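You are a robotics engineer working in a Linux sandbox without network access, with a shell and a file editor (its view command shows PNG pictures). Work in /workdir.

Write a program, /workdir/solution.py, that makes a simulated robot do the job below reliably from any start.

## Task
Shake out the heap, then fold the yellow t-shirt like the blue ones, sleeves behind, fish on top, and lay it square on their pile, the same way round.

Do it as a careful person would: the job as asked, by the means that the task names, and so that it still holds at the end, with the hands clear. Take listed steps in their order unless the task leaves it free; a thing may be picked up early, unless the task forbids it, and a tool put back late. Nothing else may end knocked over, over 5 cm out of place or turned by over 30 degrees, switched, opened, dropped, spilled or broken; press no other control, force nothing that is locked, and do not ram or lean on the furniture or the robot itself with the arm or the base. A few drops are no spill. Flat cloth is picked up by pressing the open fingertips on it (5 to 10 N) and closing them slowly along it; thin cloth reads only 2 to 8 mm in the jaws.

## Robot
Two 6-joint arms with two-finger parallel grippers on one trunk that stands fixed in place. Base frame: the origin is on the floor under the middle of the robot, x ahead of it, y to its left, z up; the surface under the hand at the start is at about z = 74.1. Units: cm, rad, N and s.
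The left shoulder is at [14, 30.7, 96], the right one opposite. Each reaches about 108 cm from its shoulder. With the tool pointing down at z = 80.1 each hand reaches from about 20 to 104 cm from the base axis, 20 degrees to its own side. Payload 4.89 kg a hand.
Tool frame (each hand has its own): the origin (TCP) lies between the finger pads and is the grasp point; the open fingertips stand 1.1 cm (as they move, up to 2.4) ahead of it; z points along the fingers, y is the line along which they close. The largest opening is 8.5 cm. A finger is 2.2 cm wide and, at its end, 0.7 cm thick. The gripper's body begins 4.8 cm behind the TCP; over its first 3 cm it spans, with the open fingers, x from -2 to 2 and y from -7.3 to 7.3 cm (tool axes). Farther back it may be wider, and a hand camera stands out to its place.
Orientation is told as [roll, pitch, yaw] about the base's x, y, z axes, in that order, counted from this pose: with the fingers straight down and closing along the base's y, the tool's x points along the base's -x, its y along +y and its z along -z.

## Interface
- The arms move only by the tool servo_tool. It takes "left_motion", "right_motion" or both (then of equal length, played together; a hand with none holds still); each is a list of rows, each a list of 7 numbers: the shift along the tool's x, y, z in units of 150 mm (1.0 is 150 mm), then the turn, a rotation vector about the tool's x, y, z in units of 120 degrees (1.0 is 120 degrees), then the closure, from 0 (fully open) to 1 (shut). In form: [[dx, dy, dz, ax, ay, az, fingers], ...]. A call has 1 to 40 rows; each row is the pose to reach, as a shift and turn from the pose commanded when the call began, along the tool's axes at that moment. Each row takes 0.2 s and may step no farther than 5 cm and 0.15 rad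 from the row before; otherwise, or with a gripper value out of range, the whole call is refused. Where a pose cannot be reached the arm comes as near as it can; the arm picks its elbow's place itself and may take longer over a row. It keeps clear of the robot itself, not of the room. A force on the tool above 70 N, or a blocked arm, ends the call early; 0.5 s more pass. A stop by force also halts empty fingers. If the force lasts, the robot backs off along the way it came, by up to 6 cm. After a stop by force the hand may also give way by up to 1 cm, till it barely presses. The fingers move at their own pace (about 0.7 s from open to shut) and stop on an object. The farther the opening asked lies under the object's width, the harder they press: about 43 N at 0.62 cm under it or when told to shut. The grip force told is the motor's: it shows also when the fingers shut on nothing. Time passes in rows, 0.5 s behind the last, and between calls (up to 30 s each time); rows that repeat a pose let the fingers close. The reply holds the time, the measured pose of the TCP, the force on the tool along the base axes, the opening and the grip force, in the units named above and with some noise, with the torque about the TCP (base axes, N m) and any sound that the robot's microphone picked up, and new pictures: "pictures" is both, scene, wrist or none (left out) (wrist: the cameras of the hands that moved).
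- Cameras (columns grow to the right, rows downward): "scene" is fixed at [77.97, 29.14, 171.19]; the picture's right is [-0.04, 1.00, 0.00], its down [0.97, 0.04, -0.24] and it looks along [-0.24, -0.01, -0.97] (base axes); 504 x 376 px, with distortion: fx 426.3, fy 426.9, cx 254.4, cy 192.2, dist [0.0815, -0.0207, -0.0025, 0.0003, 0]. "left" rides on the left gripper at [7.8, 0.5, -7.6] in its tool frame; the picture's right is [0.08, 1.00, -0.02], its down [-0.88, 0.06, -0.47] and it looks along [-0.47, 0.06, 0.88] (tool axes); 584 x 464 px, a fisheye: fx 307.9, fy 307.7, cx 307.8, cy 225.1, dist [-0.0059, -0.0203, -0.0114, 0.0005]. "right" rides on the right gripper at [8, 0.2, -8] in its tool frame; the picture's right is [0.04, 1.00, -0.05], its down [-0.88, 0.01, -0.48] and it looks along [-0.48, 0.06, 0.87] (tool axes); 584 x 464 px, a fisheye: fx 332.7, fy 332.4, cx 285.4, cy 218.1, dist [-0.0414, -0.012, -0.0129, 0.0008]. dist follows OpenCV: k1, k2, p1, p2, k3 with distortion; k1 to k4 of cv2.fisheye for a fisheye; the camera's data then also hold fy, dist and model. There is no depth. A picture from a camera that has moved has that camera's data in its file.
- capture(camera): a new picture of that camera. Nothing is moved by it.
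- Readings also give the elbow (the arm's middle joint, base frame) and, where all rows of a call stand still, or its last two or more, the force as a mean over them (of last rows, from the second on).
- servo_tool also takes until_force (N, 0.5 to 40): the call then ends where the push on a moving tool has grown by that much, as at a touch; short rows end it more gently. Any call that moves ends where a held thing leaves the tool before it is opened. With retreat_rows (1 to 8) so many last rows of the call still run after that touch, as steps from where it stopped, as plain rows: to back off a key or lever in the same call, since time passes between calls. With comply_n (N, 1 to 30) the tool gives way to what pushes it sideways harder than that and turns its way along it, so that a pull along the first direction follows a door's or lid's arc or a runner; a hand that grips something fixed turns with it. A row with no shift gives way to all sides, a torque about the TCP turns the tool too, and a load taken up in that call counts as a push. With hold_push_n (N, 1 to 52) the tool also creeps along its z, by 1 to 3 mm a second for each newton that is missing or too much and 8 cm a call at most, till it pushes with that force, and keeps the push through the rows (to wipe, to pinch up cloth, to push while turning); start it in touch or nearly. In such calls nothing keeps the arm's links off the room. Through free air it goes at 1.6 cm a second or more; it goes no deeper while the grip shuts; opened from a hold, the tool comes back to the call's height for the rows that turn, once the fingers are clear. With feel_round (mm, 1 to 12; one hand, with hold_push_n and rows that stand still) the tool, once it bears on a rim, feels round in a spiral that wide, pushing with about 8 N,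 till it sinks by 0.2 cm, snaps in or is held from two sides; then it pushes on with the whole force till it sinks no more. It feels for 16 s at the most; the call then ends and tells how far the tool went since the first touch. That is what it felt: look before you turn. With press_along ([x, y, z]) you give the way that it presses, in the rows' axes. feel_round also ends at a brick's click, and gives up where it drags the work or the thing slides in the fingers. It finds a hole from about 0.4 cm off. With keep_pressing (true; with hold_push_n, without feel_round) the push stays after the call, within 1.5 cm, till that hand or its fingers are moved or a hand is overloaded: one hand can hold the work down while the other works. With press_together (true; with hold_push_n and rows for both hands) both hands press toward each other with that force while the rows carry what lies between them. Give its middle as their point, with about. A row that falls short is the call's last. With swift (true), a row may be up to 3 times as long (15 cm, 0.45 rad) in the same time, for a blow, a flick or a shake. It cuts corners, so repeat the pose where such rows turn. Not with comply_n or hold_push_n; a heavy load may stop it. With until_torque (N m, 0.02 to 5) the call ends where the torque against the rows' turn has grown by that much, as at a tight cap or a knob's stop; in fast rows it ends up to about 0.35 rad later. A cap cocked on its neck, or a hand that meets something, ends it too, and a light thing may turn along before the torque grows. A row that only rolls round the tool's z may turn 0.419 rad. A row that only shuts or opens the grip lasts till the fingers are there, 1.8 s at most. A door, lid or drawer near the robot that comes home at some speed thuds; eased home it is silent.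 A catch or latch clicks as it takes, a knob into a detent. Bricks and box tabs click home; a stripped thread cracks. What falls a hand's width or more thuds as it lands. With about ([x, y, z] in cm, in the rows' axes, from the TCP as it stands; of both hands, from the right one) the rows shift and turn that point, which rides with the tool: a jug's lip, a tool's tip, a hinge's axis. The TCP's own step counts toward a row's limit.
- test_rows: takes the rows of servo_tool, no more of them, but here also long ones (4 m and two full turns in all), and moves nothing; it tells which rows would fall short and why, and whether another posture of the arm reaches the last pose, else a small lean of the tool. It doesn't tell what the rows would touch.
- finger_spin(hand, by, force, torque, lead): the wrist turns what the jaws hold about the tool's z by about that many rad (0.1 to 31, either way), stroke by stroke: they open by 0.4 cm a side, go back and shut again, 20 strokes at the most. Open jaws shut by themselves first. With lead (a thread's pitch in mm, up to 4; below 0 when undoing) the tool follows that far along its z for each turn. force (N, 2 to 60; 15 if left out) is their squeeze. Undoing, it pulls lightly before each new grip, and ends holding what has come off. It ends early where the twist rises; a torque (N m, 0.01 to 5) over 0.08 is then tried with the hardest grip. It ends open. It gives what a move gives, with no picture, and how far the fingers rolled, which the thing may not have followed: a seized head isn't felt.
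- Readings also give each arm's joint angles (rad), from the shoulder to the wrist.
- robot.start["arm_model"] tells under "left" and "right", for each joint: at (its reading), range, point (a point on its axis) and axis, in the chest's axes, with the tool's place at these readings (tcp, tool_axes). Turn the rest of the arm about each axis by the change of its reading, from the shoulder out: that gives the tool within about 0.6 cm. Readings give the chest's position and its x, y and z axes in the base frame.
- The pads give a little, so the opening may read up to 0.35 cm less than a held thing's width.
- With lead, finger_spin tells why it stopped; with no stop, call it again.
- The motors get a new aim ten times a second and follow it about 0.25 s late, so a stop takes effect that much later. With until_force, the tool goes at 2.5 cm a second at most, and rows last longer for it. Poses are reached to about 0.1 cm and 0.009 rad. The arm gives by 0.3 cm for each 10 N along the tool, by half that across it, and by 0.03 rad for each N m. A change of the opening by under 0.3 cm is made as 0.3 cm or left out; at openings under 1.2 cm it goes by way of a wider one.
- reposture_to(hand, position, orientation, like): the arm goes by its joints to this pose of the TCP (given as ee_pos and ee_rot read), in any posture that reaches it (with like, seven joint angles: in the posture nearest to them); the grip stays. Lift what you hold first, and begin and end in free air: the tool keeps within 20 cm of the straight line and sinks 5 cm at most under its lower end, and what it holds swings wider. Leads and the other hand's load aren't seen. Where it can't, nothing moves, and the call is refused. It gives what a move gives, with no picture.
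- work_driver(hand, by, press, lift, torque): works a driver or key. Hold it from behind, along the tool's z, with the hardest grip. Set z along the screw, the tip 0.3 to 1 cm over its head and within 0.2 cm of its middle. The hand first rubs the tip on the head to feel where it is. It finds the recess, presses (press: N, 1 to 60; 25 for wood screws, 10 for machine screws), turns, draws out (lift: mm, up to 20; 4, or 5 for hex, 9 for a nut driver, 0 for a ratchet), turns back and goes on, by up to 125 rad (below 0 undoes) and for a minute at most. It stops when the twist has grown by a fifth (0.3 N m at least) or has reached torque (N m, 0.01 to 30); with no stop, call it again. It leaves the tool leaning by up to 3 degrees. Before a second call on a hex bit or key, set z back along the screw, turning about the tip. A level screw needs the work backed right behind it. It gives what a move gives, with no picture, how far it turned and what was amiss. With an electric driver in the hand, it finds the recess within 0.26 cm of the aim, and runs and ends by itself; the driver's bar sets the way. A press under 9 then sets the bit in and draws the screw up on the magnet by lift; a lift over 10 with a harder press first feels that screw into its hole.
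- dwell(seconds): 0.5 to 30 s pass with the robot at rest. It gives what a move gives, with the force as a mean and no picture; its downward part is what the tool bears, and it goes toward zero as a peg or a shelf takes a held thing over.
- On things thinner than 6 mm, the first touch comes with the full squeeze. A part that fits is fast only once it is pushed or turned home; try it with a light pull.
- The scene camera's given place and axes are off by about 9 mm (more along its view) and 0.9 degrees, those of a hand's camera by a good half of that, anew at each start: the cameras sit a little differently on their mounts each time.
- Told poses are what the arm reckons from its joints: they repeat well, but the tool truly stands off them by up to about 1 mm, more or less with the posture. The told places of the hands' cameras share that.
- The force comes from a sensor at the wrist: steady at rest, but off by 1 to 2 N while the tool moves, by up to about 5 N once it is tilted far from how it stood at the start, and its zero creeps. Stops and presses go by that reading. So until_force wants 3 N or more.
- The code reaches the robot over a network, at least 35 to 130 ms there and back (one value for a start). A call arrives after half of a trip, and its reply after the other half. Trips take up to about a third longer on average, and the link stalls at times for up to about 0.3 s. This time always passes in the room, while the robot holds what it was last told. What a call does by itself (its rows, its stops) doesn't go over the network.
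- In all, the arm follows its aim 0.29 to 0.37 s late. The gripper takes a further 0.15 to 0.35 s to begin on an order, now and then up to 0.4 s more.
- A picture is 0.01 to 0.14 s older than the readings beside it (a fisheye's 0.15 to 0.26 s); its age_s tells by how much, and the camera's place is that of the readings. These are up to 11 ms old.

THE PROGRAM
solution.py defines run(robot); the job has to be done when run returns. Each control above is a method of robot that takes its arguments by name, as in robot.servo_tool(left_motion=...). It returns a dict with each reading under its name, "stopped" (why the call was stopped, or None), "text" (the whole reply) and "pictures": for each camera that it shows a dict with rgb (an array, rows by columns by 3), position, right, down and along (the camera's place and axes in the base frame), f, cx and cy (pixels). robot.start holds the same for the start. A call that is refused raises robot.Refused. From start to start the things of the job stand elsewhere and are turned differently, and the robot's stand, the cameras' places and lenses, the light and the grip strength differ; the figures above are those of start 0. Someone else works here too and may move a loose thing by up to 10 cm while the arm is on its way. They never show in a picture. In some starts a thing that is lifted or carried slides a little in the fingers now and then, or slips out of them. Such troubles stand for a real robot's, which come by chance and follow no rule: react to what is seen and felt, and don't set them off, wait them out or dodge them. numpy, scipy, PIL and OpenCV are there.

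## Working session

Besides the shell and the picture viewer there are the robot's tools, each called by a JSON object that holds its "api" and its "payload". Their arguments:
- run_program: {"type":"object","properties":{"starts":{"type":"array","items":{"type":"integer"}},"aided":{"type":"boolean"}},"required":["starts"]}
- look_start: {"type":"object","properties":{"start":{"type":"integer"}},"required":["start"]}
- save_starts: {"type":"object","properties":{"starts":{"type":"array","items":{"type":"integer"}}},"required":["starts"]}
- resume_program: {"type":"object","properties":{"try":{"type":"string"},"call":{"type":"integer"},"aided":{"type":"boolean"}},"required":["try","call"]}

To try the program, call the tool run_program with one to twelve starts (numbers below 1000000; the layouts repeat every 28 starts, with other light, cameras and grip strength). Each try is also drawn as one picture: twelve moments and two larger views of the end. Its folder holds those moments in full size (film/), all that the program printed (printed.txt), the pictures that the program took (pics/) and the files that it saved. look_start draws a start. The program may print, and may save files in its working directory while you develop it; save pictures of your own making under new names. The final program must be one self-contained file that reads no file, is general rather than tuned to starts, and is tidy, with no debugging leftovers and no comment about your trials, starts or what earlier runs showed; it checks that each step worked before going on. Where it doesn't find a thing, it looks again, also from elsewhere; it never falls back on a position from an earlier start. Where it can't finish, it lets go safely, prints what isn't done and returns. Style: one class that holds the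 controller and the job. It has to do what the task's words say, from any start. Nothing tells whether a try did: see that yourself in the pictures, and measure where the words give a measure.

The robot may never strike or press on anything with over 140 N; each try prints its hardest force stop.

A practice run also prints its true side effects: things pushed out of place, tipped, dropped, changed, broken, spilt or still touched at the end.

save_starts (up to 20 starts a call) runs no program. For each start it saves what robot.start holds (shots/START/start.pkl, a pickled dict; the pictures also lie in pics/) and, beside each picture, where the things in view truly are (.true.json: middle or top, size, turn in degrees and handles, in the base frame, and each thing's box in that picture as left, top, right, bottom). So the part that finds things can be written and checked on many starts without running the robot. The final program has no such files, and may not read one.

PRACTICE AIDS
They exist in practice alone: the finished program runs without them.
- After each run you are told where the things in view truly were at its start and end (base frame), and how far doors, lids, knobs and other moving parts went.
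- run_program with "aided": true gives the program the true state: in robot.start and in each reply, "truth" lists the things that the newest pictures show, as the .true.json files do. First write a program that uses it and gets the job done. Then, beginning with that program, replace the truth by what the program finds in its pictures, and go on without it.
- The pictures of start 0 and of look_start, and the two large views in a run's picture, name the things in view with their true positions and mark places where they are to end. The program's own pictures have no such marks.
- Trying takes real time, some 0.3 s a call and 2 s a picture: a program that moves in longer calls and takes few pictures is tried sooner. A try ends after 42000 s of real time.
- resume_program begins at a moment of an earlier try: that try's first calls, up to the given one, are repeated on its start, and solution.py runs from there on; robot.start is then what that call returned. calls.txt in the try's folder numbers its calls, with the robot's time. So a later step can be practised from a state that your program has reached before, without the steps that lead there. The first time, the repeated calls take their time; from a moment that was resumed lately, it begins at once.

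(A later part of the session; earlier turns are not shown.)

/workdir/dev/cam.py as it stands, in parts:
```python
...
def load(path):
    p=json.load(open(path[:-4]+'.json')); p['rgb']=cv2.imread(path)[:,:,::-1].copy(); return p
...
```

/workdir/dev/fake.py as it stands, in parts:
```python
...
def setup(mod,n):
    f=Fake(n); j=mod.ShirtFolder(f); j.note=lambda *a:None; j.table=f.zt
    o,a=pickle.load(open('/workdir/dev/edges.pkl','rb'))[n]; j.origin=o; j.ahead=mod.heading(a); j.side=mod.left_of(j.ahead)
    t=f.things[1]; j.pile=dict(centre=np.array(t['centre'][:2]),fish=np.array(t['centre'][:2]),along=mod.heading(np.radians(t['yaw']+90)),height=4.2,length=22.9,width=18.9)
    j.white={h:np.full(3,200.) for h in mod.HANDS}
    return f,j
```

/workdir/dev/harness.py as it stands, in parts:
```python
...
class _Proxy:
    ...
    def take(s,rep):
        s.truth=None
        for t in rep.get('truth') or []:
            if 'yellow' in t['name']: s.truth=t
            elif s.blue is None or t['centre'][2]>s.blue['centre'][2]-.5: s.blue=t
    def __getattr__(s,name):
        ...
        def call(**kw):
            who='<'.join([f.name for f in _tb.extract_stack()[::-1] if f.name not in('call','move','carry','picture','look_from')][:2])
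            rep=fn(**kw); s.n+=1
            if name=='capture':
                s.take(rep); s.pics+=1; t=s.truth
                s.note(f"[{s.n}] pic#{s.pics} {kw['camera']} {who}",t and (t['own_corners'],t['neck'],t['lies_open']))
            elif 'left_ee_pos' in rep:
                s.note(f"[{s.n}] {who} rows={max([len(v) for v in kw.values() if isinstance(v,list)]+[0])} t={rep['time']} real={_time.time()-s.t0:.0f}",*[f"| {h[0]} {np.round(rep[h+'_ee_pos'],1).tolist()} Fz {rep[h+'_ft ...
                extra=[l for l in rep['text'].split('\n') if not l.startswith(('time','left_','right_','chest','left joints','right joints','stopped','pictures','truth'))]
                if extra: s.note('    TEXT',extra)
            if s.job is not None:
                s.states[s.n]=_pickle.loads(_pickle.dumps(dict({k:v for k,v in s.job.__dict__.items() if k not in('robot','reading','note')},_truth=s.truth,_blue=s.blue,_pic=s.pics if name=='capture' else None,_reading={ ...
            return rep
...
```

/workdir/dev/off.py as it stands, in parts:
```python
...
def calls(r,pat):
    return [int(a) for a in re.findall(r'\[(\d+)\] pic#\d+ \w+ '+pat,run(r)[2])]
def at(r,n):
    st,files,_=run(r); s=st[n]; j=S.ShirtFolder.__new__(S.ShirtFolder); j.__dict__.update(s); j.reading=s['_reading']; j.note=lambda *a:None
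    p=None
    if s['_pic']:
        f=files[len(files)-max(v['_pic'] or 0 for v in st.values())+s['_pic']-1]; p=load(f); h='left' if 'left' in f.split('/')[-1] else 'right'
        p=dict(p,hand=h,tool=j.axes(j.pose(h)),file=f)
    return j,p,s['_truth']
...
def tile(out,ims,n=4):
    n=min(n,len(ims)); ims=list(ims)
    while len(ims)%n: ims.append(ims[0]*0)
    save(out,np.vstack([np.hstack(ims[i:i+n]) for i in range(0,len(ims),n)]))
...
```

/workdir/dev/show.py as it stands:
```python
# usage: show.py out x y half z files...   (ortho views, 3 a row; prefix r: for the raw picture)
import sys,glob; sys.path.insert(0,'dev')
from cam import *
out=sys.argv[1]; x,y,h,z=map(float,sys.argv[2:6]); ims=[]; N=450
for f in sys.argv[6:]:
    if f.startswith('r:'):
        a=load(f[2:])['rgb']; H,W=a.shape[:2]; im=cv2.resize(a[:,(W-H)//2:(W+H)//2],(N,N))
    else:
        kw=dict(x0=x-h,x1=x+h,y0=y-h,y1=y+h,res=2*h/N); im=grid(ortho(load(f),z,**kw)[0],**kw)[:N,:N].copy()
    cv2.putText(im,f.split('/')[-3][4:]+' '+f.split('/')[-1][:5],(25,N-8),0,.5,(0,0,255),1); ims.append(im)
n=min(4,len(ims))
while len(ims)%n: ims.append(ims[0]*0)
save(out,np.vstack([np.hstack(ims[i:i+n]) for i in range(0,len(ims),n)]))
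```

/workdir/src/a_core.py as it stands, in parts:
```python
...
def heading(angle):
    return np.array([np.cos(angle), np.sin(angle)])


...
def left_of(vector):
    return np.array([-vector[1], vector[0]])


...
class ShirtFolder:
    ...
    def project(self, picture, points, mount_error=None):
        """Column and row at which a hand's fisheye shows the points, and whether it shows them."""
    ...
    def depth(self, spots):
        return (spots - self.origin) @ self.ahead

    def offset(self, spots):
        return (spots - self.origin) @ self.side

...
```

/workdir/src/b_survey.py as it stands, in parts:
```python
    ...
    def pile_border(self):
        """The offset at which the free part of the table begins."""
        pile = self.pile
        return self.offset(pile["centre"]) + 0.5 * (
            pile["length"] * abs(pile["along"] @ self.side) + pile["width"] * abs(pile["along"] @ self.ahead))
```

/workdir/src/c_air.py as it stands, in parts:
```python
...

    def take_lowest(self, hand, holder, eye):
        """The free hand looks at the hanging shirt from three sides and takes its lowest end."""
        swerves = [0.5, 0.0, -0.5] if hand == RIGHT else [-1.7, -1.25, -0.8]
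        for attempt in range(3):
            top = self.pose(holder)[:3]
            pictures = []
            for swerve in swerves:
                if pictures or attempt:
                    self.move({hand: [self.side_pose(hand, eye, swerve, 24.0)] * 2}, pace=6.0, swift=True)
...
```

```bash
cd /workdir; cut -c1-250 runs/009_start8/log.txt; python3 dev/lay.py v/a.png 30 0,1,2,3,4,5,6,7 runs/009_start8; ls runs/009_start8/pics/*.png | tr '\n' ' ' | sed 's#runs/009_start8/pics/##g'
```

```text
[1] find_cloth<dev rows=3 t=125.6 real=1 | l [69.0, 30.9, 117.7] Fz -1.1 gap 8.52 | r [48.1, -50.0, 105.6] Fz -1.0 gap 8.52 
[2] pic#1 left find_cloth<dev ([[90.3, 43.5, 73.9], [82.9, 12.9, 74.8], [50.2, 12.3, 73.7], [60.1, 47.6, 74.4]], [45.6, 36.6, 73.8], 0.9)
frame [86.52156952 27.75217459  2.91531218  0.9936261 ] 0.6527786564804596
fold -1 29 -22.21957400047551
[3] side_fold<dev rows=14 t=129.3 real=4 | l [53.6, 13.1, 84.0] Fz 0.1 gap 3.72 | r [47.0, 2.0, 88.8] Fz 1.1 gap 8.52 
[4] side_fold<dev rows=13 t=132.6 real=21 | l [54.0, 15.0, 77.6] Fz -0.2 gap 0.32 
[5] pic#2 right side_fold<dev ([[90.3, 43.5, 73.9], [82.9, 12.9, 74.8], [51.1, 14.5, 74.9], [60.1, 47.6, 74.4]], [45.6, 36.6, 73.8], 0.89)
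[6] pic#3 left side_fold<dev ([[90.3, 43.5, 73.9], [82.9, 12.9, 74.8], [51.1, 14.5, 74.9], [60.1, 47.6, 74.4]], [45.6, 36.6, 73.8], 0.89)
[7] side_fold<dev rows=9 t=135.3 real=45 | l [59.0, 37.0, 79.3] Fz -0.4 gap 0.27 
[8] pic#4 right side_fold<dev ([[90.3, 43.5, 73.9], [84.2, 18.6, 75.1], [55.9, 35.1, 77.8], [60.1, 47.6, 74.4]], [45.6, 36.6, 73.8], 0.73)
[9] side_fold<dev rows=8 t=137.7 real=57 | l [60.0, 40.9, 87.6] Fz -0.9 gap 2.48 
[10] pic#5 right side_fold<dev ([[90.3, 43.5, 73.9], [84.2, 18.6, 75.1], [57.2, 37.4, 76.4], [60.1, 47.6, 74.4]], [45.6, 36.6, 73.8], 0.73)
[11] find_cloth<dev rows=14 t=141.3 real=60 | l [69.2, 32.3, 117.6] Fz -1.0 gap 8.52 | r [48.0, -50.0, 105.6] Fz -1.1 gap 8.52 
[12] pic#6 left find_cloth<dev ([[90.3, 43.5, 73.9], [84.2, 18.6, 75.1], [57.2, 37.4, 76.4], [60.1, 47.6, 74.4]], [45.6, 36.6, 73.8], 0.73)
EDGES [[-12.3, -11.5, -11.2, -10.3, -10.1, -9.7, -9.4, -9.2], [15.9, 15.7, 15.7, 15.6, 15.3, 17.5, 15.9, 14.5]] -0.4 42.6
fold -1 3.5 -12.096839110062406
[13] find_cloth<dev rows=3 t=142.7 real=62 | l [69.2, 32.3, 117.7] Fz -0.9 gap 8.52 | r [48.0, -50.0, 105.7] Fz -1.4 gap 8.52 
[14] pic#7 left find_cloth<dev ([[90.3, 43.5, 73.9], [84.2, 18.6, 75.1], [57.2, 37.4, 76.4], [60.1, 47.6, 74.4]], [45.6, 36.6, 73.8], 0.73)
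EDGES [[-12.2, -11.5, -11.1, -10.3, -10.1, -9.8, -9.4, -9.2], [15.9, 15.7, 15.7, 15.6, 15.3, 17.5, 15.9, 14.5]] -0.4 42.7
fold 1 29 17.0899799706787
[15] side_fold<dev rows=14 t=146.4 real=64 | l [62.1, 50.3, 84.0] Fz 0.0 gap 3.67 | r [47.1, 2.0, 88.5] Fz 0.7 gap 8.52 
[16] side_fold<dev rows=13 t=149.7 real=94 | l [61.7, 48.4, 77.6] Fz -0.4 gap 0.41 
[17] pic#8 right side_fold<dev ([[90.3, 43.5, 73.9], [84.2, 18.6, 75.1], [57.2, 37.4, 76.4], [60.2, 47.4, 74.0]], [45.6, 36.6, 73.8], 0.72)
[18] pic#9 left side_fold<dev ([[90.3, 43.5, 73.9], [84.2, 18.6, 75.1], [57.2, 37.4, 76.4], [60.2, 47.4, 74.0]], [45.6, 36.6, 73.8], 0.72)
[19] side_fold<dev rows=6 t=151.8 real=118 | l [58.9, 36.2, 77.9] Fz 1.2 gap 0.36 
[20] pic#10 right side_fold<dev ([[86.9, 43.5, 74.3], [84.2, 18.6, 75.1], [57.1, 36.9, 75.6], [59.2, 40.4, 76.4]], [45.5, 36.5, 73.8], 0.58)
[21] side_fold<dev rows=8 t=154.2 real=131 | l [58.0, 32.2, 87.6] Fz 0.2 gap 2.48 
[22] pic#11 right side_fold<dev ([[86.9, 43.6, 74.3], [84.2, 18.6, 75.1], [57.3, 37.2, 75.9], [59.4, 40.9, 76.6]], [45.5, 36.5, 73.8], 0.58)
[23] find_cloth<dev rows=14 t=157.8 real=134 | l [69.0, 32.2, 117.6] Fz -1.2 gap 8.52 | r [48.0, -50.0, 105.7] Fz -1.1 gap 8.52 
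[24] pic#12 left find_cloth<dev ([[86.9, 43.6, 74.3], [84.2, 18.6, 75.1], [57.3, 37.2, 75.9], [59.4, 40.9, 76.6]], [45.5, 36.5, 73.8], 0.58)
EDGES [[-12.3, -11.5, -11.2, -10.3, -10.1, -9.8, -9.5, -9.2], [13.4, 12.4, 9.5, 8.7, 8.5, 8.4, 8.7, 9.1]] -0.4 42.6
fold 1 3.5 14.639334194780831
[25] side_fold<dev rows=14 t=161.4 real=137 | l [86.4, 42.4, 84.1] Fz -0.1 gap 3.2 | r [46.8, 1.9, 88.4] Fz 0.7 gap 8.52 
[26] side_fold<dev rows=13 t=164.7 real=152 | l [86.0, 40.9, 77.5] Fz 0.0 gap 0.27 
[27] pic#13 right side_fold<dev ([[86.0, 40.8, 75.4], [84.2, 18.6, 75.1], [57.3, 37.2, 75.9], [59.4, 40.9, 76.6]], [45.5, 36.5, 73.8], 0.58)
[28] pic#14 left side_fold<dev ([[86.0, 40.8, 75.4], [84.2, 18.6, 75.1], [57.3, 37.2, 75.9], [59.4, 40.9, 76.6]], [45.5, 36.5, 73.8], 0.58)
[29] side_fold<dev rows=6 t=166.8 real=166 | l [84.1, 32.3, 77.3] Fz 0.9 gap 0.27 
[30] pic#15 right side_fold<dev ([[84.4, 33.5, 75.6], [84.2, 18.6, 75.1], [57.4, 37.2, 75.9], [59.4, 41.0, 76.6]], [45.5, 36.5, 73.8], 0.56)
[31] side_fold<dev rows=8 t=169.2 real=178 | l [83.0, 28.3, 87.1] Fz 0.7 gap 2.48 
[32] pic#16 right side_fold<dev ([[85.3, 33.4, 74.5], [84.2, 18.6, 75.1], [57.4, 37.2, 75.9], [59.4, 41.0, 76.6]], [45.5, 36.5, 73.8], 0.56)
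[33] find_cloth<dev rows=14 t=172.8 real=181 | l [69.1, 32.2, 117.6] Fz -1.3 gap 8.52 | r [47.9, -50.0, 105.6] Fz -1.1 gap 8.52 
[34] pic#17 left find_cloth<dev ([[85.3, 33.4, 74.5], [84.2, 18.6, 75.1], [57.4, 37.2, 75.9], [59.4, 41.0, 76.6]], [45.5, 36.5, 73.8], 0.56)
EDGES [[-12.3, -11.5, -11.1, -10.3, -10.1, -9.7, -9.4, -9.2], [9.9, 10.0, 9.7, 9.0, 8.7, 8.4, 8.8, 9.2]] -0.4 42.7
[35] dev<run rows=17 t=177.1 real=185 | l [89.6, 45.7, 99.2] Fz -1.4 gap 4.05 | r [83.2, 17.9, 99.1] Fz -0.8 gap 4.05 
[36] dev<run rows=6 t=179.3 real=187 | l [87.4, 35.8, 84.4] Fz -0.3 gap 4.05 | r [83.5, 17.8, 84.3] Fz -0.7 gap 4.05 
[37] dev<run rows=13 t=182.7 real=211 | l [85.5, 36.4, 77.8] Fz -1.0 gap 0.56 | r [81.5, 18.3, 77.8] Fz -1.4 gap 0.44 
[38] pic#18 left dev<run ([[84.4, 33.6, 76.5], [81.5, 18.8, 76.8], [57.5, 37.2, 75.9], [59.5, 41.0, 76.6]], [45.5, 36.5, 73.8], 0.53)
[39] dev<run rows=10 t=185.5 real=252 | l [52.0, 43.0, 78.6] Fz 1.9 gap 0.56 | r [48.7, 28.9, 78.6] Fz 0.8 gap 0.41 
[40] pic#19 left dev<run ([[51.8, 39.9, 77.2], [49.3, 29.2, 77.6], [56.9, 37.7, 75.5], [57.9, 41.3, 75.1]], [45.5, 36.5, 73.8], 0.29)
[41] dev<run rows=8 t=188.0 real=275 | l [47.2, 44.3, 88.5] Fz 1.7 gap 2.45 | r [43.9, 30.0, 88.6] Fz 0.0 gap 2.52 
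[42] find_cloth<dev rows=20 t=192.7 real=278 | l [60.5, 34.4, 117.7] Fz -0.4 gap 8.52 | r [47.9, -49.9, 105.6] Fz -0.1 gap 8.48 
[43] pic#20 left find_cloth<dev ([[51.3, 40.5, 76.7], [47.2, 30.0, 76.6], [57.0, 37.8, 75.6], [58.2, 41.3, 75.2]], [45.4, 36.5, 73.8], 0.29)
EDGES [[nan, nan, nan, nan, -10.5, -10.1, -9.8, -9.4], [nan, nan, nan, nan, 9.5, 9.9, 9.7, 9.1]] 19.6 42.7
[44] dev<run rows=12 t=195.9 real=281 | r [46.6, 2.0, 88.8] Fz 2.0 gap 8.48 
[45] pic#21 right dev<run ([[51.3, 40.5, 76.7], [47.2, 30.0, 76.6], [57.0, 37.8, 75.6], [58.2, 41.3, 75.2]], [45.4, 36.5, 73.8], 0.29)
grip 6.879090806277313 39.4081412037781
grip -6.838292742908262 41.82071919290117
[46] dev<run rows=14 t=199.5 real=284 | l [53.5, 53.3, 99.3] Fz -0.1 gap 5.44 | r [45.5, 29.5, 99.3] Fz -0.4 gap 5.59 
[47] dev<run rows=6 t=201.4 real=286 | l [51.4, 43.6, 84.3] Fz 0.3 gap 5.44 | r [45.6, 29.5, 84.4] Fz -0.5 gap 5.59 
[48] dev<run rows=13 t=205.5 real=333 | l [54.0, 43.1, 77.8] Fz 0.0 gap 0.77 | r [48.1, 28.8, 77.8] Fz -0.4 gap 0.71 
[49] pic#22 left dev<run ([[53.3, 40.6, 77.5], [48.5, 29.7, 76.5], [57.5, 37.4, 75.6], [59.1, 40.9, 75.1]], [49.5, 34.6, 76.6], 0.25)
[50] dev<run rows=7 t=207.7 real=361 | l [64.1, 40.7, 98.8] Fz -0.7 gap 0.71 | r [60.6, 25.9, 98.9] Fz -1.1 gap 0.71 
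[51] pic#23 left dev<run ([[63.4, 38.2, 98.5], [60.9, 26.8, 97.6], [62.4, 37.2, 88.0], [64.6, 39.4, 90.2]], [60.2, 32.2, 97.4], 0.09)
[52] pic#24 right dev<run ([[63.4, 38.2, 98.5], [60.9, 26.8, 97.6], [61.8, 37.3, 88.1], [64.2, 39.5, 90.1]], [60.2, 32.2, 97.4], 0.09)
[53] dev<run rows=18 t=212.1 real=421 | l [68.8, 5.8, 81.9] Fz 2.4 gap 0.77 | r [74.8, -8.4, 81.8] Fz 1.0 gap 0.77 
[54] pic#25 left dev<run ([[69.4, 3.4, 81.6], [74.6, -7.4, 80.5], [63.9, -0.2, 80.4], [63.6, 3.5, 79.4]], [70.7, -3.1, 80.9], 0.23)
[55] dev<run rows=9 t=214.7 real=459 | l [73.6, 7.0, 93.7] Fz -0.2 gap 3.55 | r [79.6, -7.3, 93.7] Fz -1.7 gap 3.52 
[56] find_cloth<dev rows=14 t=218.3 real=469 | l [69.0, -2.1, 117.3] Fz -0.7 gap 8.48 | r [48.0, -49.9, 105.7] Fz -1.2 gap 8.48 
[57] pic#26 left find_cloth<dev ([[72.6, 3.8, 79.6], [76.9, -6.6, 78.4], [63.9, -0.2, 80.5], [63.6, 3.5, 79.5]], [76.0, -0.7, 78.0], 0.27)
[58] find_cloth<dev rows=8 t=220.7 real=471 | l [55.8, -23.0, 111.1] Fz -0.6 gap 8.48 | r [48.0, -50.0, 105.6] Fz -0.7 gap 8.48 
[59] pic#27 left find_cloth<dev ([[72.6, 3.8, 79.6], [76.9, -6.6, 78.4], [63.9, -0.2, 80.5], [63.6, 3.5, 79.5]], [76.0, -0.7, 78.0], 0.27)
[60] find_cloth<dev rows=5 t=222.5 real=473 | l [48.5, -29.9, 109.4] Fz -0.8 gap 8.48 | r [48.0, -49.9, 105.6] Fz -0.7 gap 8.48 
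[61] pic#28 left find_cloth<dev ([[72.6, 3.8, 79.6], [76.9, -6.6, 78.4], [63.9, -0.2, 80.5], [63.6, 3.5, 79.5]], [76.0, -0.7, 78.0], 0.27)
[62] dev<run rows=10 t=225.4 real=475 | l [69.9, -2.6, 99.5] Fz -0.7 gap 8.48 
[63] pic#29 left dev<run ([[72.6, 3.8, 79.6], [76.9, -6.6, 78.4], [63.9, -0.2, 80.5], [63.6, 3.5, 79.5]], [76.0, -0.7, 78.0], 0.27)
077_left.png 081_right.png 082_left.png 084_right.png 087_right.png 089_left.png 091_left.png 095_right.png 096_left.png 098_right.png 101_right.png 103_left.png 107_right.png 108_left.png 110_right.png 112_right.png 114_left.png 119_left.png 121_left.png 125_left.png 127_right.png 132_left.png 134_left.png 135_right.png 138_left.png 141_left.png 143_left.png 145_left.png 148_left.png 
```

View /workdir/v/a.png

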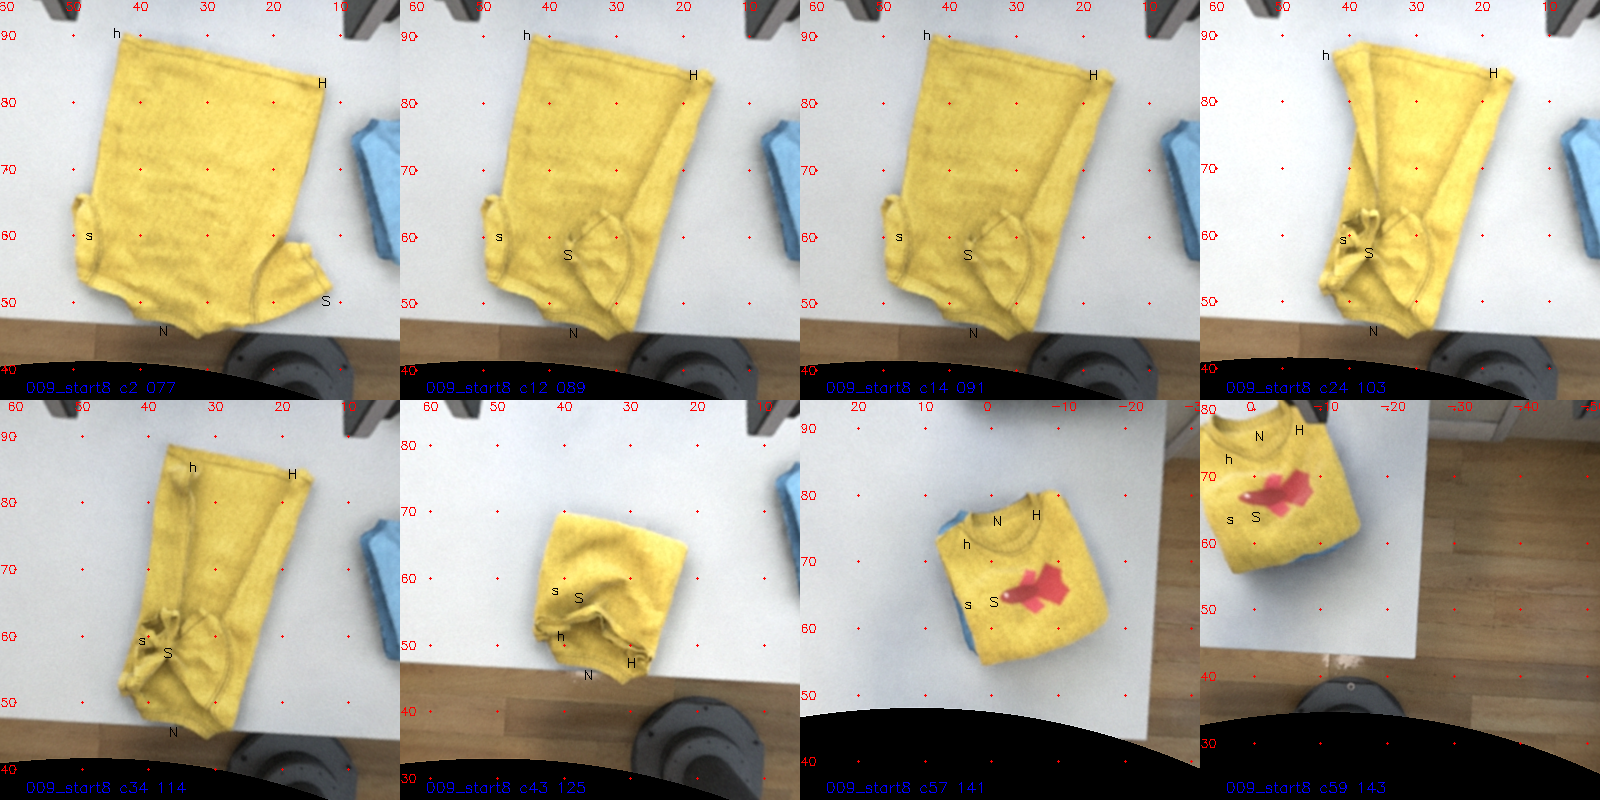

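View /workdir/runs/009_start8/film.png

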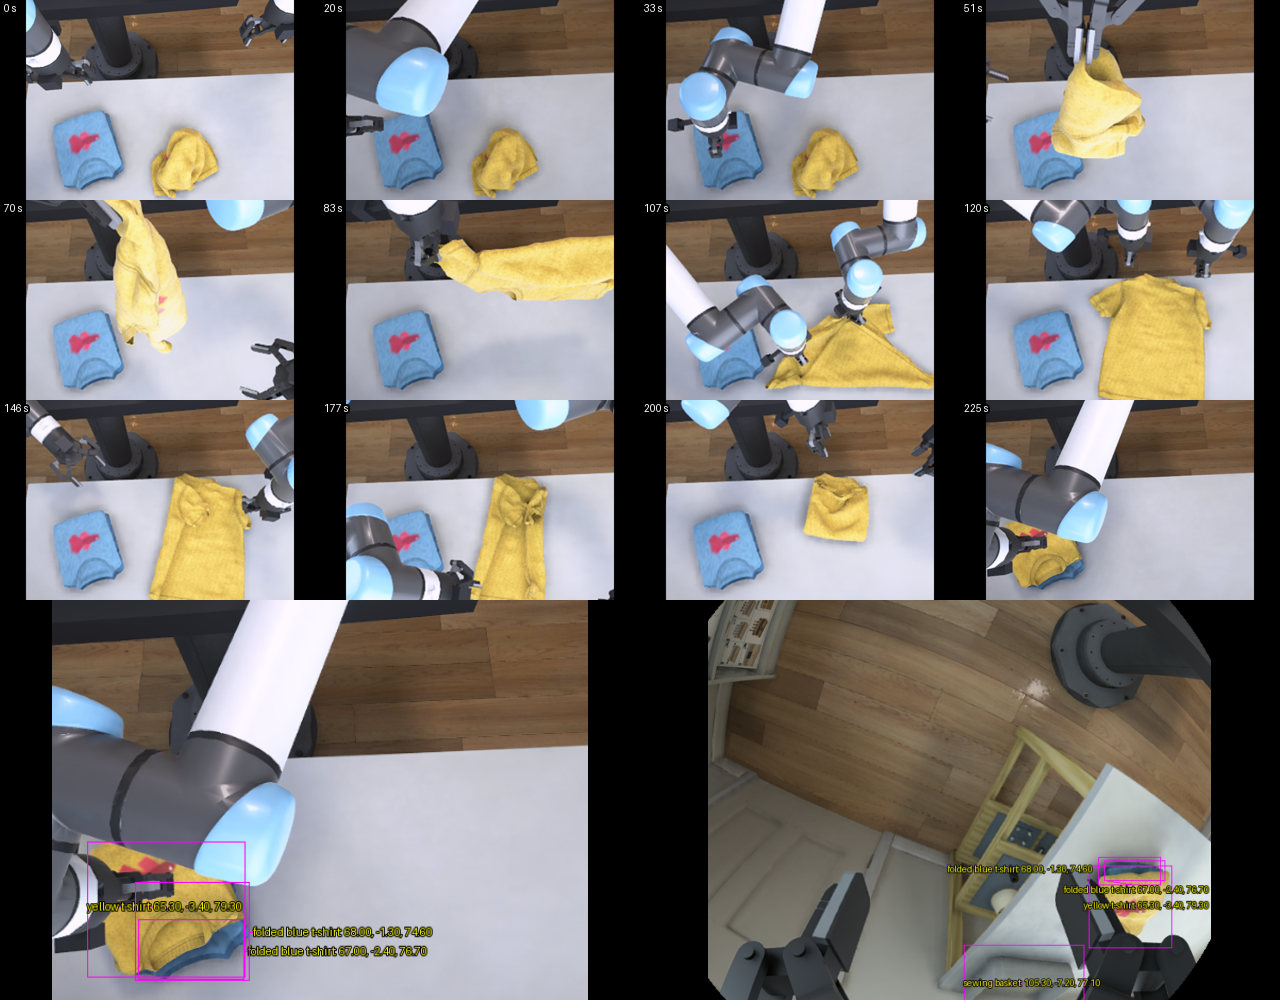

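```bash
cd /workdir && ls runs/009_start8 runs/009_start8/film; P=r:runs/009_start8/pics; python3 dev/show.py v/b.png 0 0 1 0 $P/081_right.png $P/084_right.png $P/087_right.png $P/098_right.png $P/110_right.png $P/119_left.png $P/121_left.png $P/127_right.png $P/132_left.png $P/134_left.png $P/138_left.png $P/148_left.png
```

```text
runs/009_start8:
calls.txt
film
film.png
log.txt
pics
printed.txt
solution.py
states.pkl

runs/009_start8/film:
00_0s.png
01_20s.png
02_33s.png
03_51s.png
04_70s.png
05_83s.png
06_107s.png
07_120s.png
08_146s.png
09_177s.png
10_200s.png
11_225s.png
```

View /workdir/v/b.png

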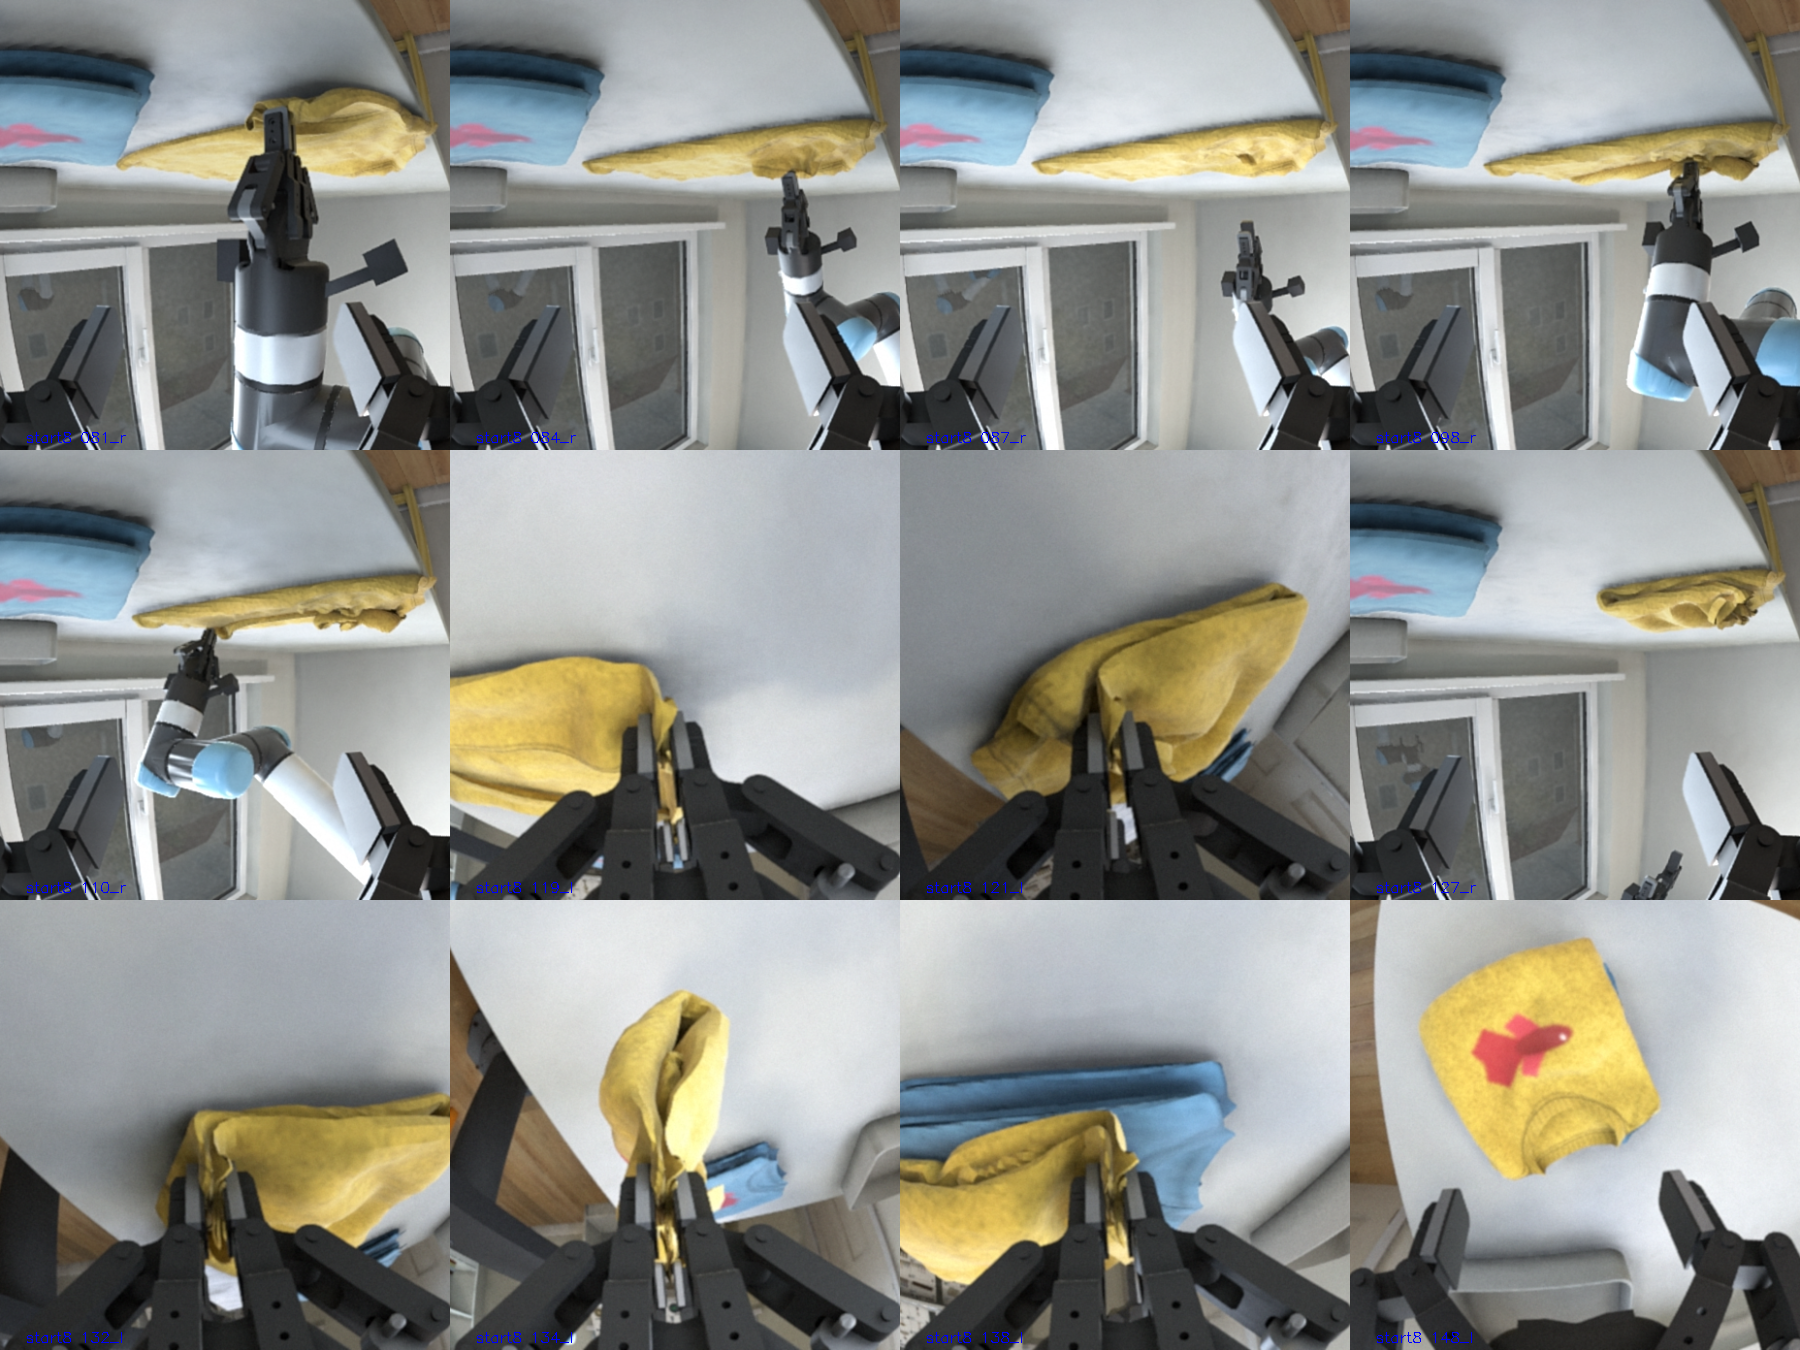

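```bash
cd /workdir && cat > dev/fin.py <<'EOF'
from off import *
def pileview(r,c,h=5.0,k=12,half=17):
    j,p,t=at(r,c); b=j._blue; o=np.array(b['centre'][:2]); e=S.heading(np.radians(b['yaw']+90)); a=-S.left_of(e)
    X,Y=np.meshgrid(np.arange(-half,half,1/k),np.arange(half,-half,-1/k)); P=o+X[...,None]*a+Y[...,None]*e
    cc,rr,ok=j.project(p,np.dstack([P,np.full_like(X,j.table+h)])); im=cv2.remap(p['rgb'],cc.astype('f4'),rr.astype('f4'),cv2.INTER_CUBIC)
    px=lambda x,y:(int((x+half)*k),int((half-y)*k)); w,l=b['size'][0]/2,b['size'][1]/2
    cv2.rectangle(im,px(-w,l),px(w,-l),(255,0,0)); cv2.rectangle(im,px(-w-2.5,l+2.5),px(w+2.5,-l-2.5),(120,120,120))
    if t:
        for q,n in zip(t['own_corners']+[t['neck']],'hHSsN'): d=np.array(q[:2])-o; x,y=px(d@a,d@e); cv2.putText(im,n,(x-4,y+4),0,.45,(0,0,0))
    cv2.putText(im,f'{r} c{c} h{h}',(4,im.shape[0]-6),0,.5,(0,0,255)); return im
if __name__=='__main__':
    tile('v/a.png',[pileview(sys.argv[1],int(c),h) for c in sys.argv[2:] for h in(3.0,4.5,6)],3)
EOF
python3 dev/fin.py 009_start8 57 63; python3 -c "
import pickle; s=pickle.load(open('runs/009_start8/states.pkl','rb')); print(s[63]['_truth']); print(s[43]['_truth']);print(s[34]['_truth']);print(s[2]['_truth'])"
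```

```text
{'name': 'yellow t-shirt', 'centre': [65.3, -3.4, 79.3], 'corners': [[54.1, 1.9, 79.3], [60.5, -15.3, 78.9], [77.6, -9.8, 78.3], [71.6, 8.8, 78.3]], 'top_z': 82.1, 'own_corners': [[72.6, 3.8, 79.6], [76.9, -6.6, 78.4], [63.9, -0.2, 80.5], [63.6, 3.5, 79.5]], 'lies_open': 0.27, 'neck': [76.0, -0.7, 78.0]}
{'name': 'yellow t-shirt', 'centre': [57.6, 34.6, 75.0], 'corners': [[44.3, 28.6, 74.3], [64.5, 22.8, 74.6], [68.6, 41.0, 75.6], [50.4, 45.1, 74.9]], 'top_z': 78.5, 'own_corners': [[51.3, 40.5, 76.7], [47.2, 30.0, 76.6], [57.0, 37.8, 75.6], [58.2, 41.3, 75.2]], 'lies_open': 0.29, 'neck': [45.4, 36.5, 73.8]}
{'name': 'yellow t-shirt', 'centre': [64.8, 32.8, 74.4], 'corners': [[44.4, 28.7, 74.3], [83.2, 15.7, 74.5], [88.5, 37.2, 74.0], [51.6, 45.4, 75.1]], 'top_z': 78.3, 'own_corners': [[85.3, 33.4, 74.5], [84.2, 18.6, 75.1], [57.4, 37.2, 75.9], [59.4, 41.0, 76.6]], 'lies_open': 0.56, 'neck': [45.5, 36.5, 73.8]}
{'name': 'yellow t-shirt', 'centre': [64.6, 32.4, 74.1], 'corners': [[50.2, 12.3, 73.7], [82.9, 12.9, 74.8], [90.3, 43.5, 73.9], [53.1, 50.0, 74.7]], 'top_z': 76.3, 'own_corners': [[90.3, 43.5, 73.9], [82.9, 12.9, 74.8], [50.2, 12.3, 73.7], [60.1, 47.6, 74.4]], 'lies_open': 0.9, 'neck': [45.6, 36.6, 73.8]}
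```

View /workdir/v/a.png

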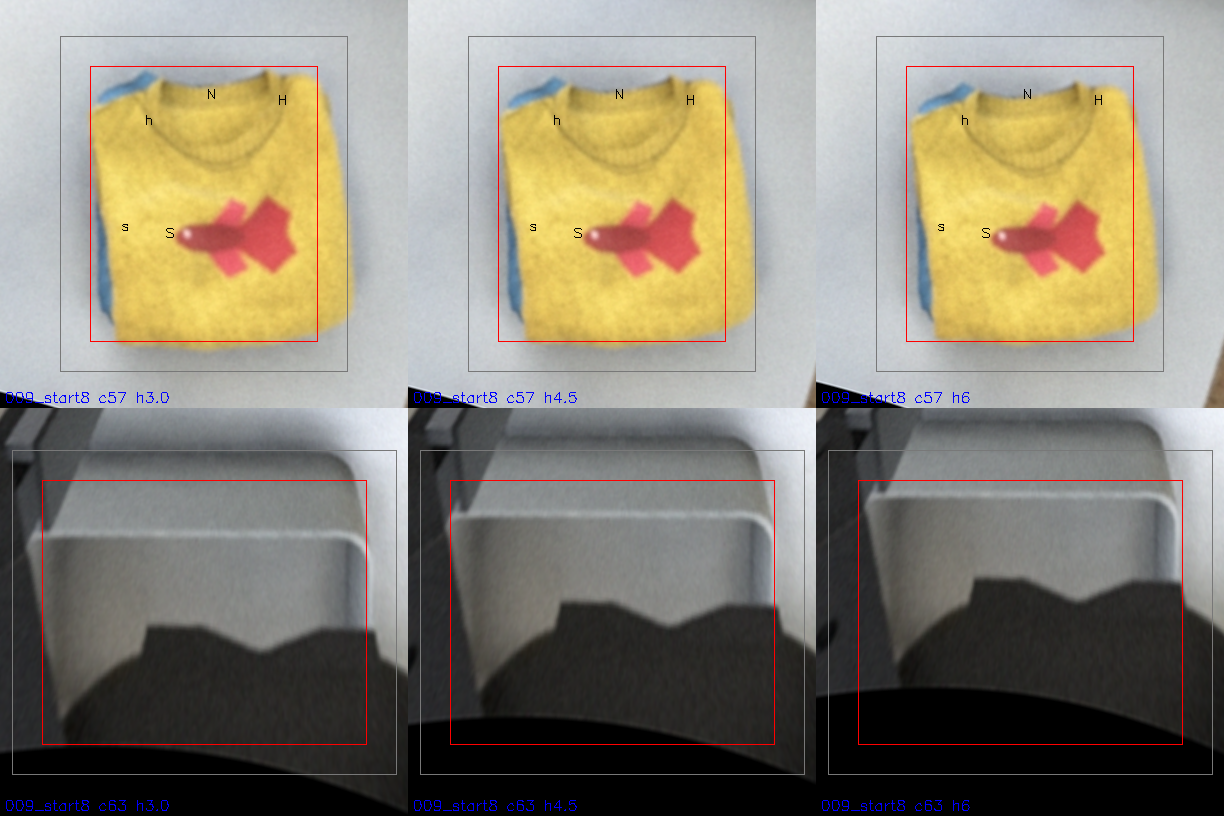

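```bash
cd /workdir && sed -i "s/elif s.blue is None or t\['centre'\]\[2\]>s.blue\['centre'\]\[2\]-.5: s.blue=t/elif 'blue' in t['name'] and (s.blue is None or t['centre'][2]>s.blue['centre'][2]-.5): s.blue=t/" dev/harness.py && cat > dev/t7.py <<'EOF'
from off import *
from fake import *
ims=[]
for n in range(28):
    f,j=setup(S,n); T={}
    for c in('scene','left','right'):
        for t in json.load(open(f'shots/{n}/pics/000_{c}.true.json'))['things']:
            if 'shirt' not in t['name']: T[t['name']]=t
    print(n,round(j.pile_border()),[(k,round(j.depth(np.array(t['centre'][:2]))),round(j.offset(np.array(t['centre'][:2]))),t.get('size')) for k,t in T.items()])
    U,V=np.meshgrid(np.arange(85,-5,-.5),np.arange(150,0,-.5),indexing='ij'); P=j.origin+U[...,None]*j.ahead+V[...,None]*j.side; P=np.dstack([P,np.full_like(U,j.table)])
    im=np.zeros((*U.shape,3),'u1')
    import cam
    for c in('scene','left','right'):
        p=load(f'shots/{n}/pics/000_{c}.png'); u,v,ok=cam.project(p,P); a=cv2.remap(p['rgb'],u.astype('f4'),v.astype('f4'),1); k=ok&(a.max(2)>im.max(2)*1.3); im[k]=a[k]
    cv2.putText(im,str(n),(2,14),0,.5,(255,0,0)); ims.append(im)
tile('v/a.png',ims,6)
EOF
python3 dev/t7.py
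```

```text
0 56 []
1 56 []
2 44 []
3 61 []
4 47 []
5 58 []
6 61 []
7 52 []
8 55 []
9 48 []
10 67 []
11 53 []
12 63 []
13 59 []
14 54 []
15 41 []
16 55 []
17 45 []
18 61 []
19 68 []
20 65 []
21 70 []
22 54 []
23 46 []
24 55 []
25 43 []
26 60 []
27 58 []
```

View /workdir/v/a.png

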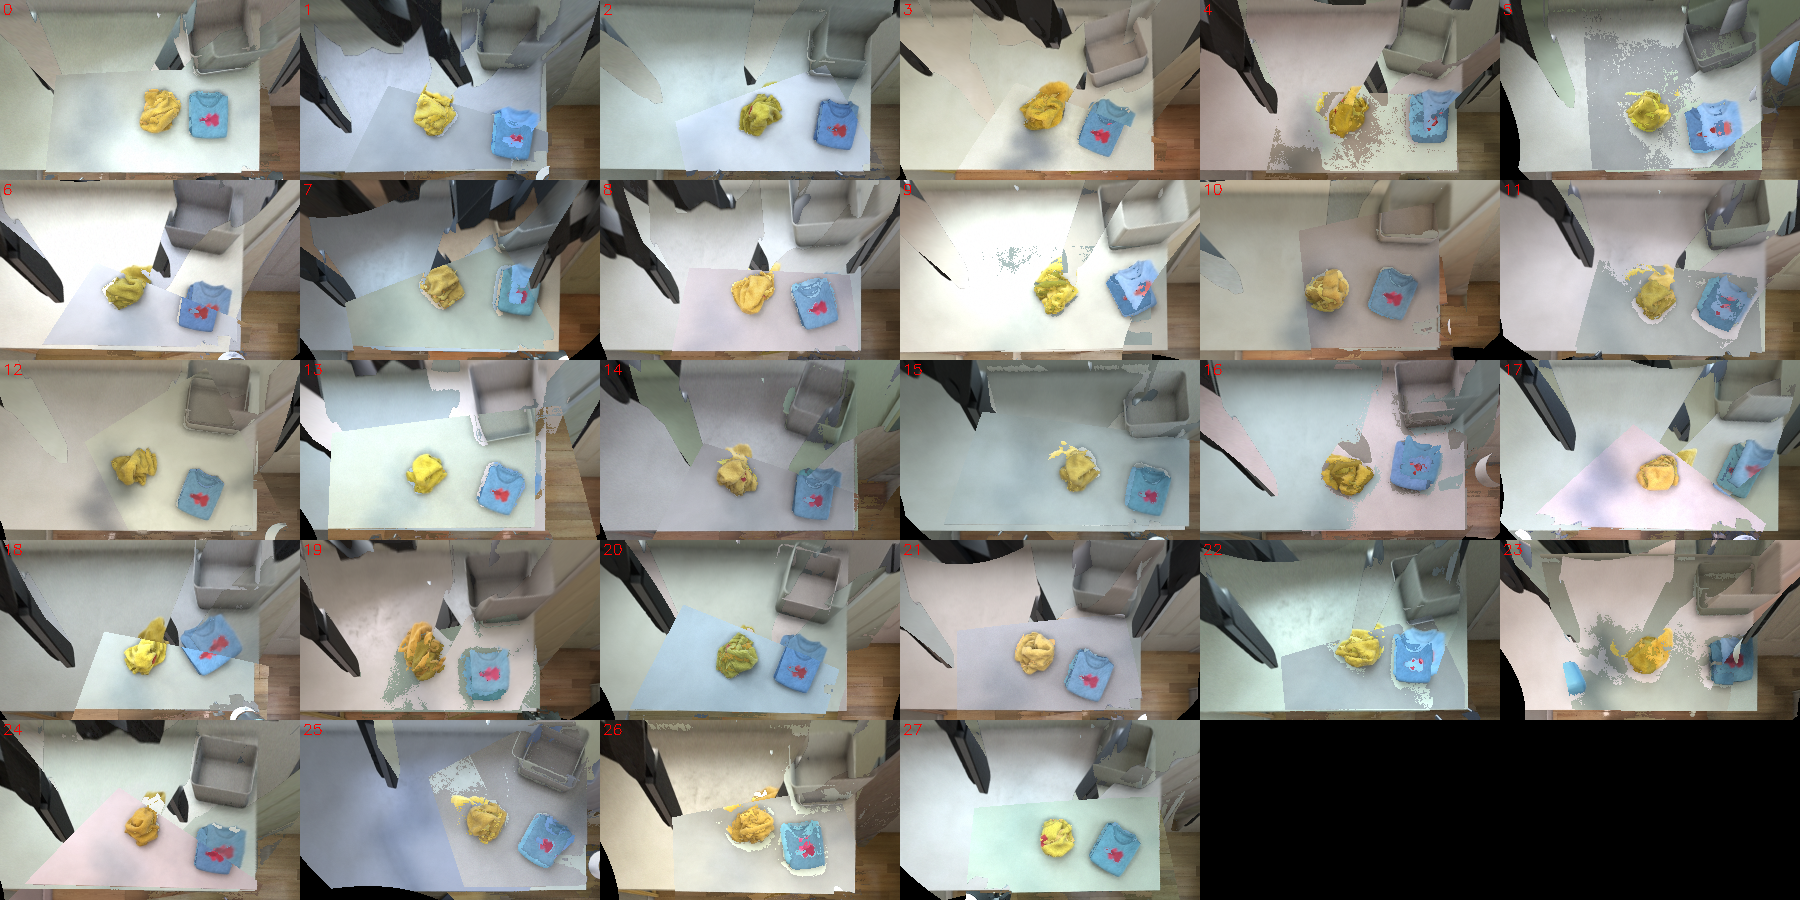

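```bash
cd /workdir && cat > dev/t8.py <<'EOF'
from off import *
r=sys.argv[1]; ims=[]
for c in calls(r,'take_lowest')[int(sys.argv[2]):int(sys.argv[3])]:
    j,p,t=at(r,c); im=p['rgb'].copy()
    if t:
      for q,n in zip(t['own_corners']+[t['neck']],'hHSsN'):
        u,v,ok=j.project(p,np.array(q)); cv2.circle(im,(int(u),int(v)),2,(255,0,0),-1); cv2.putText(im,n,(int(u)+4,int(v)),0,.5,(255,0,0))
    ims.append(im[:400,60:540])
tile('v/a.png',ims,3)
EOF
python3 dev/t8.py 008_start27 3 6
```

```text
(no output)
```

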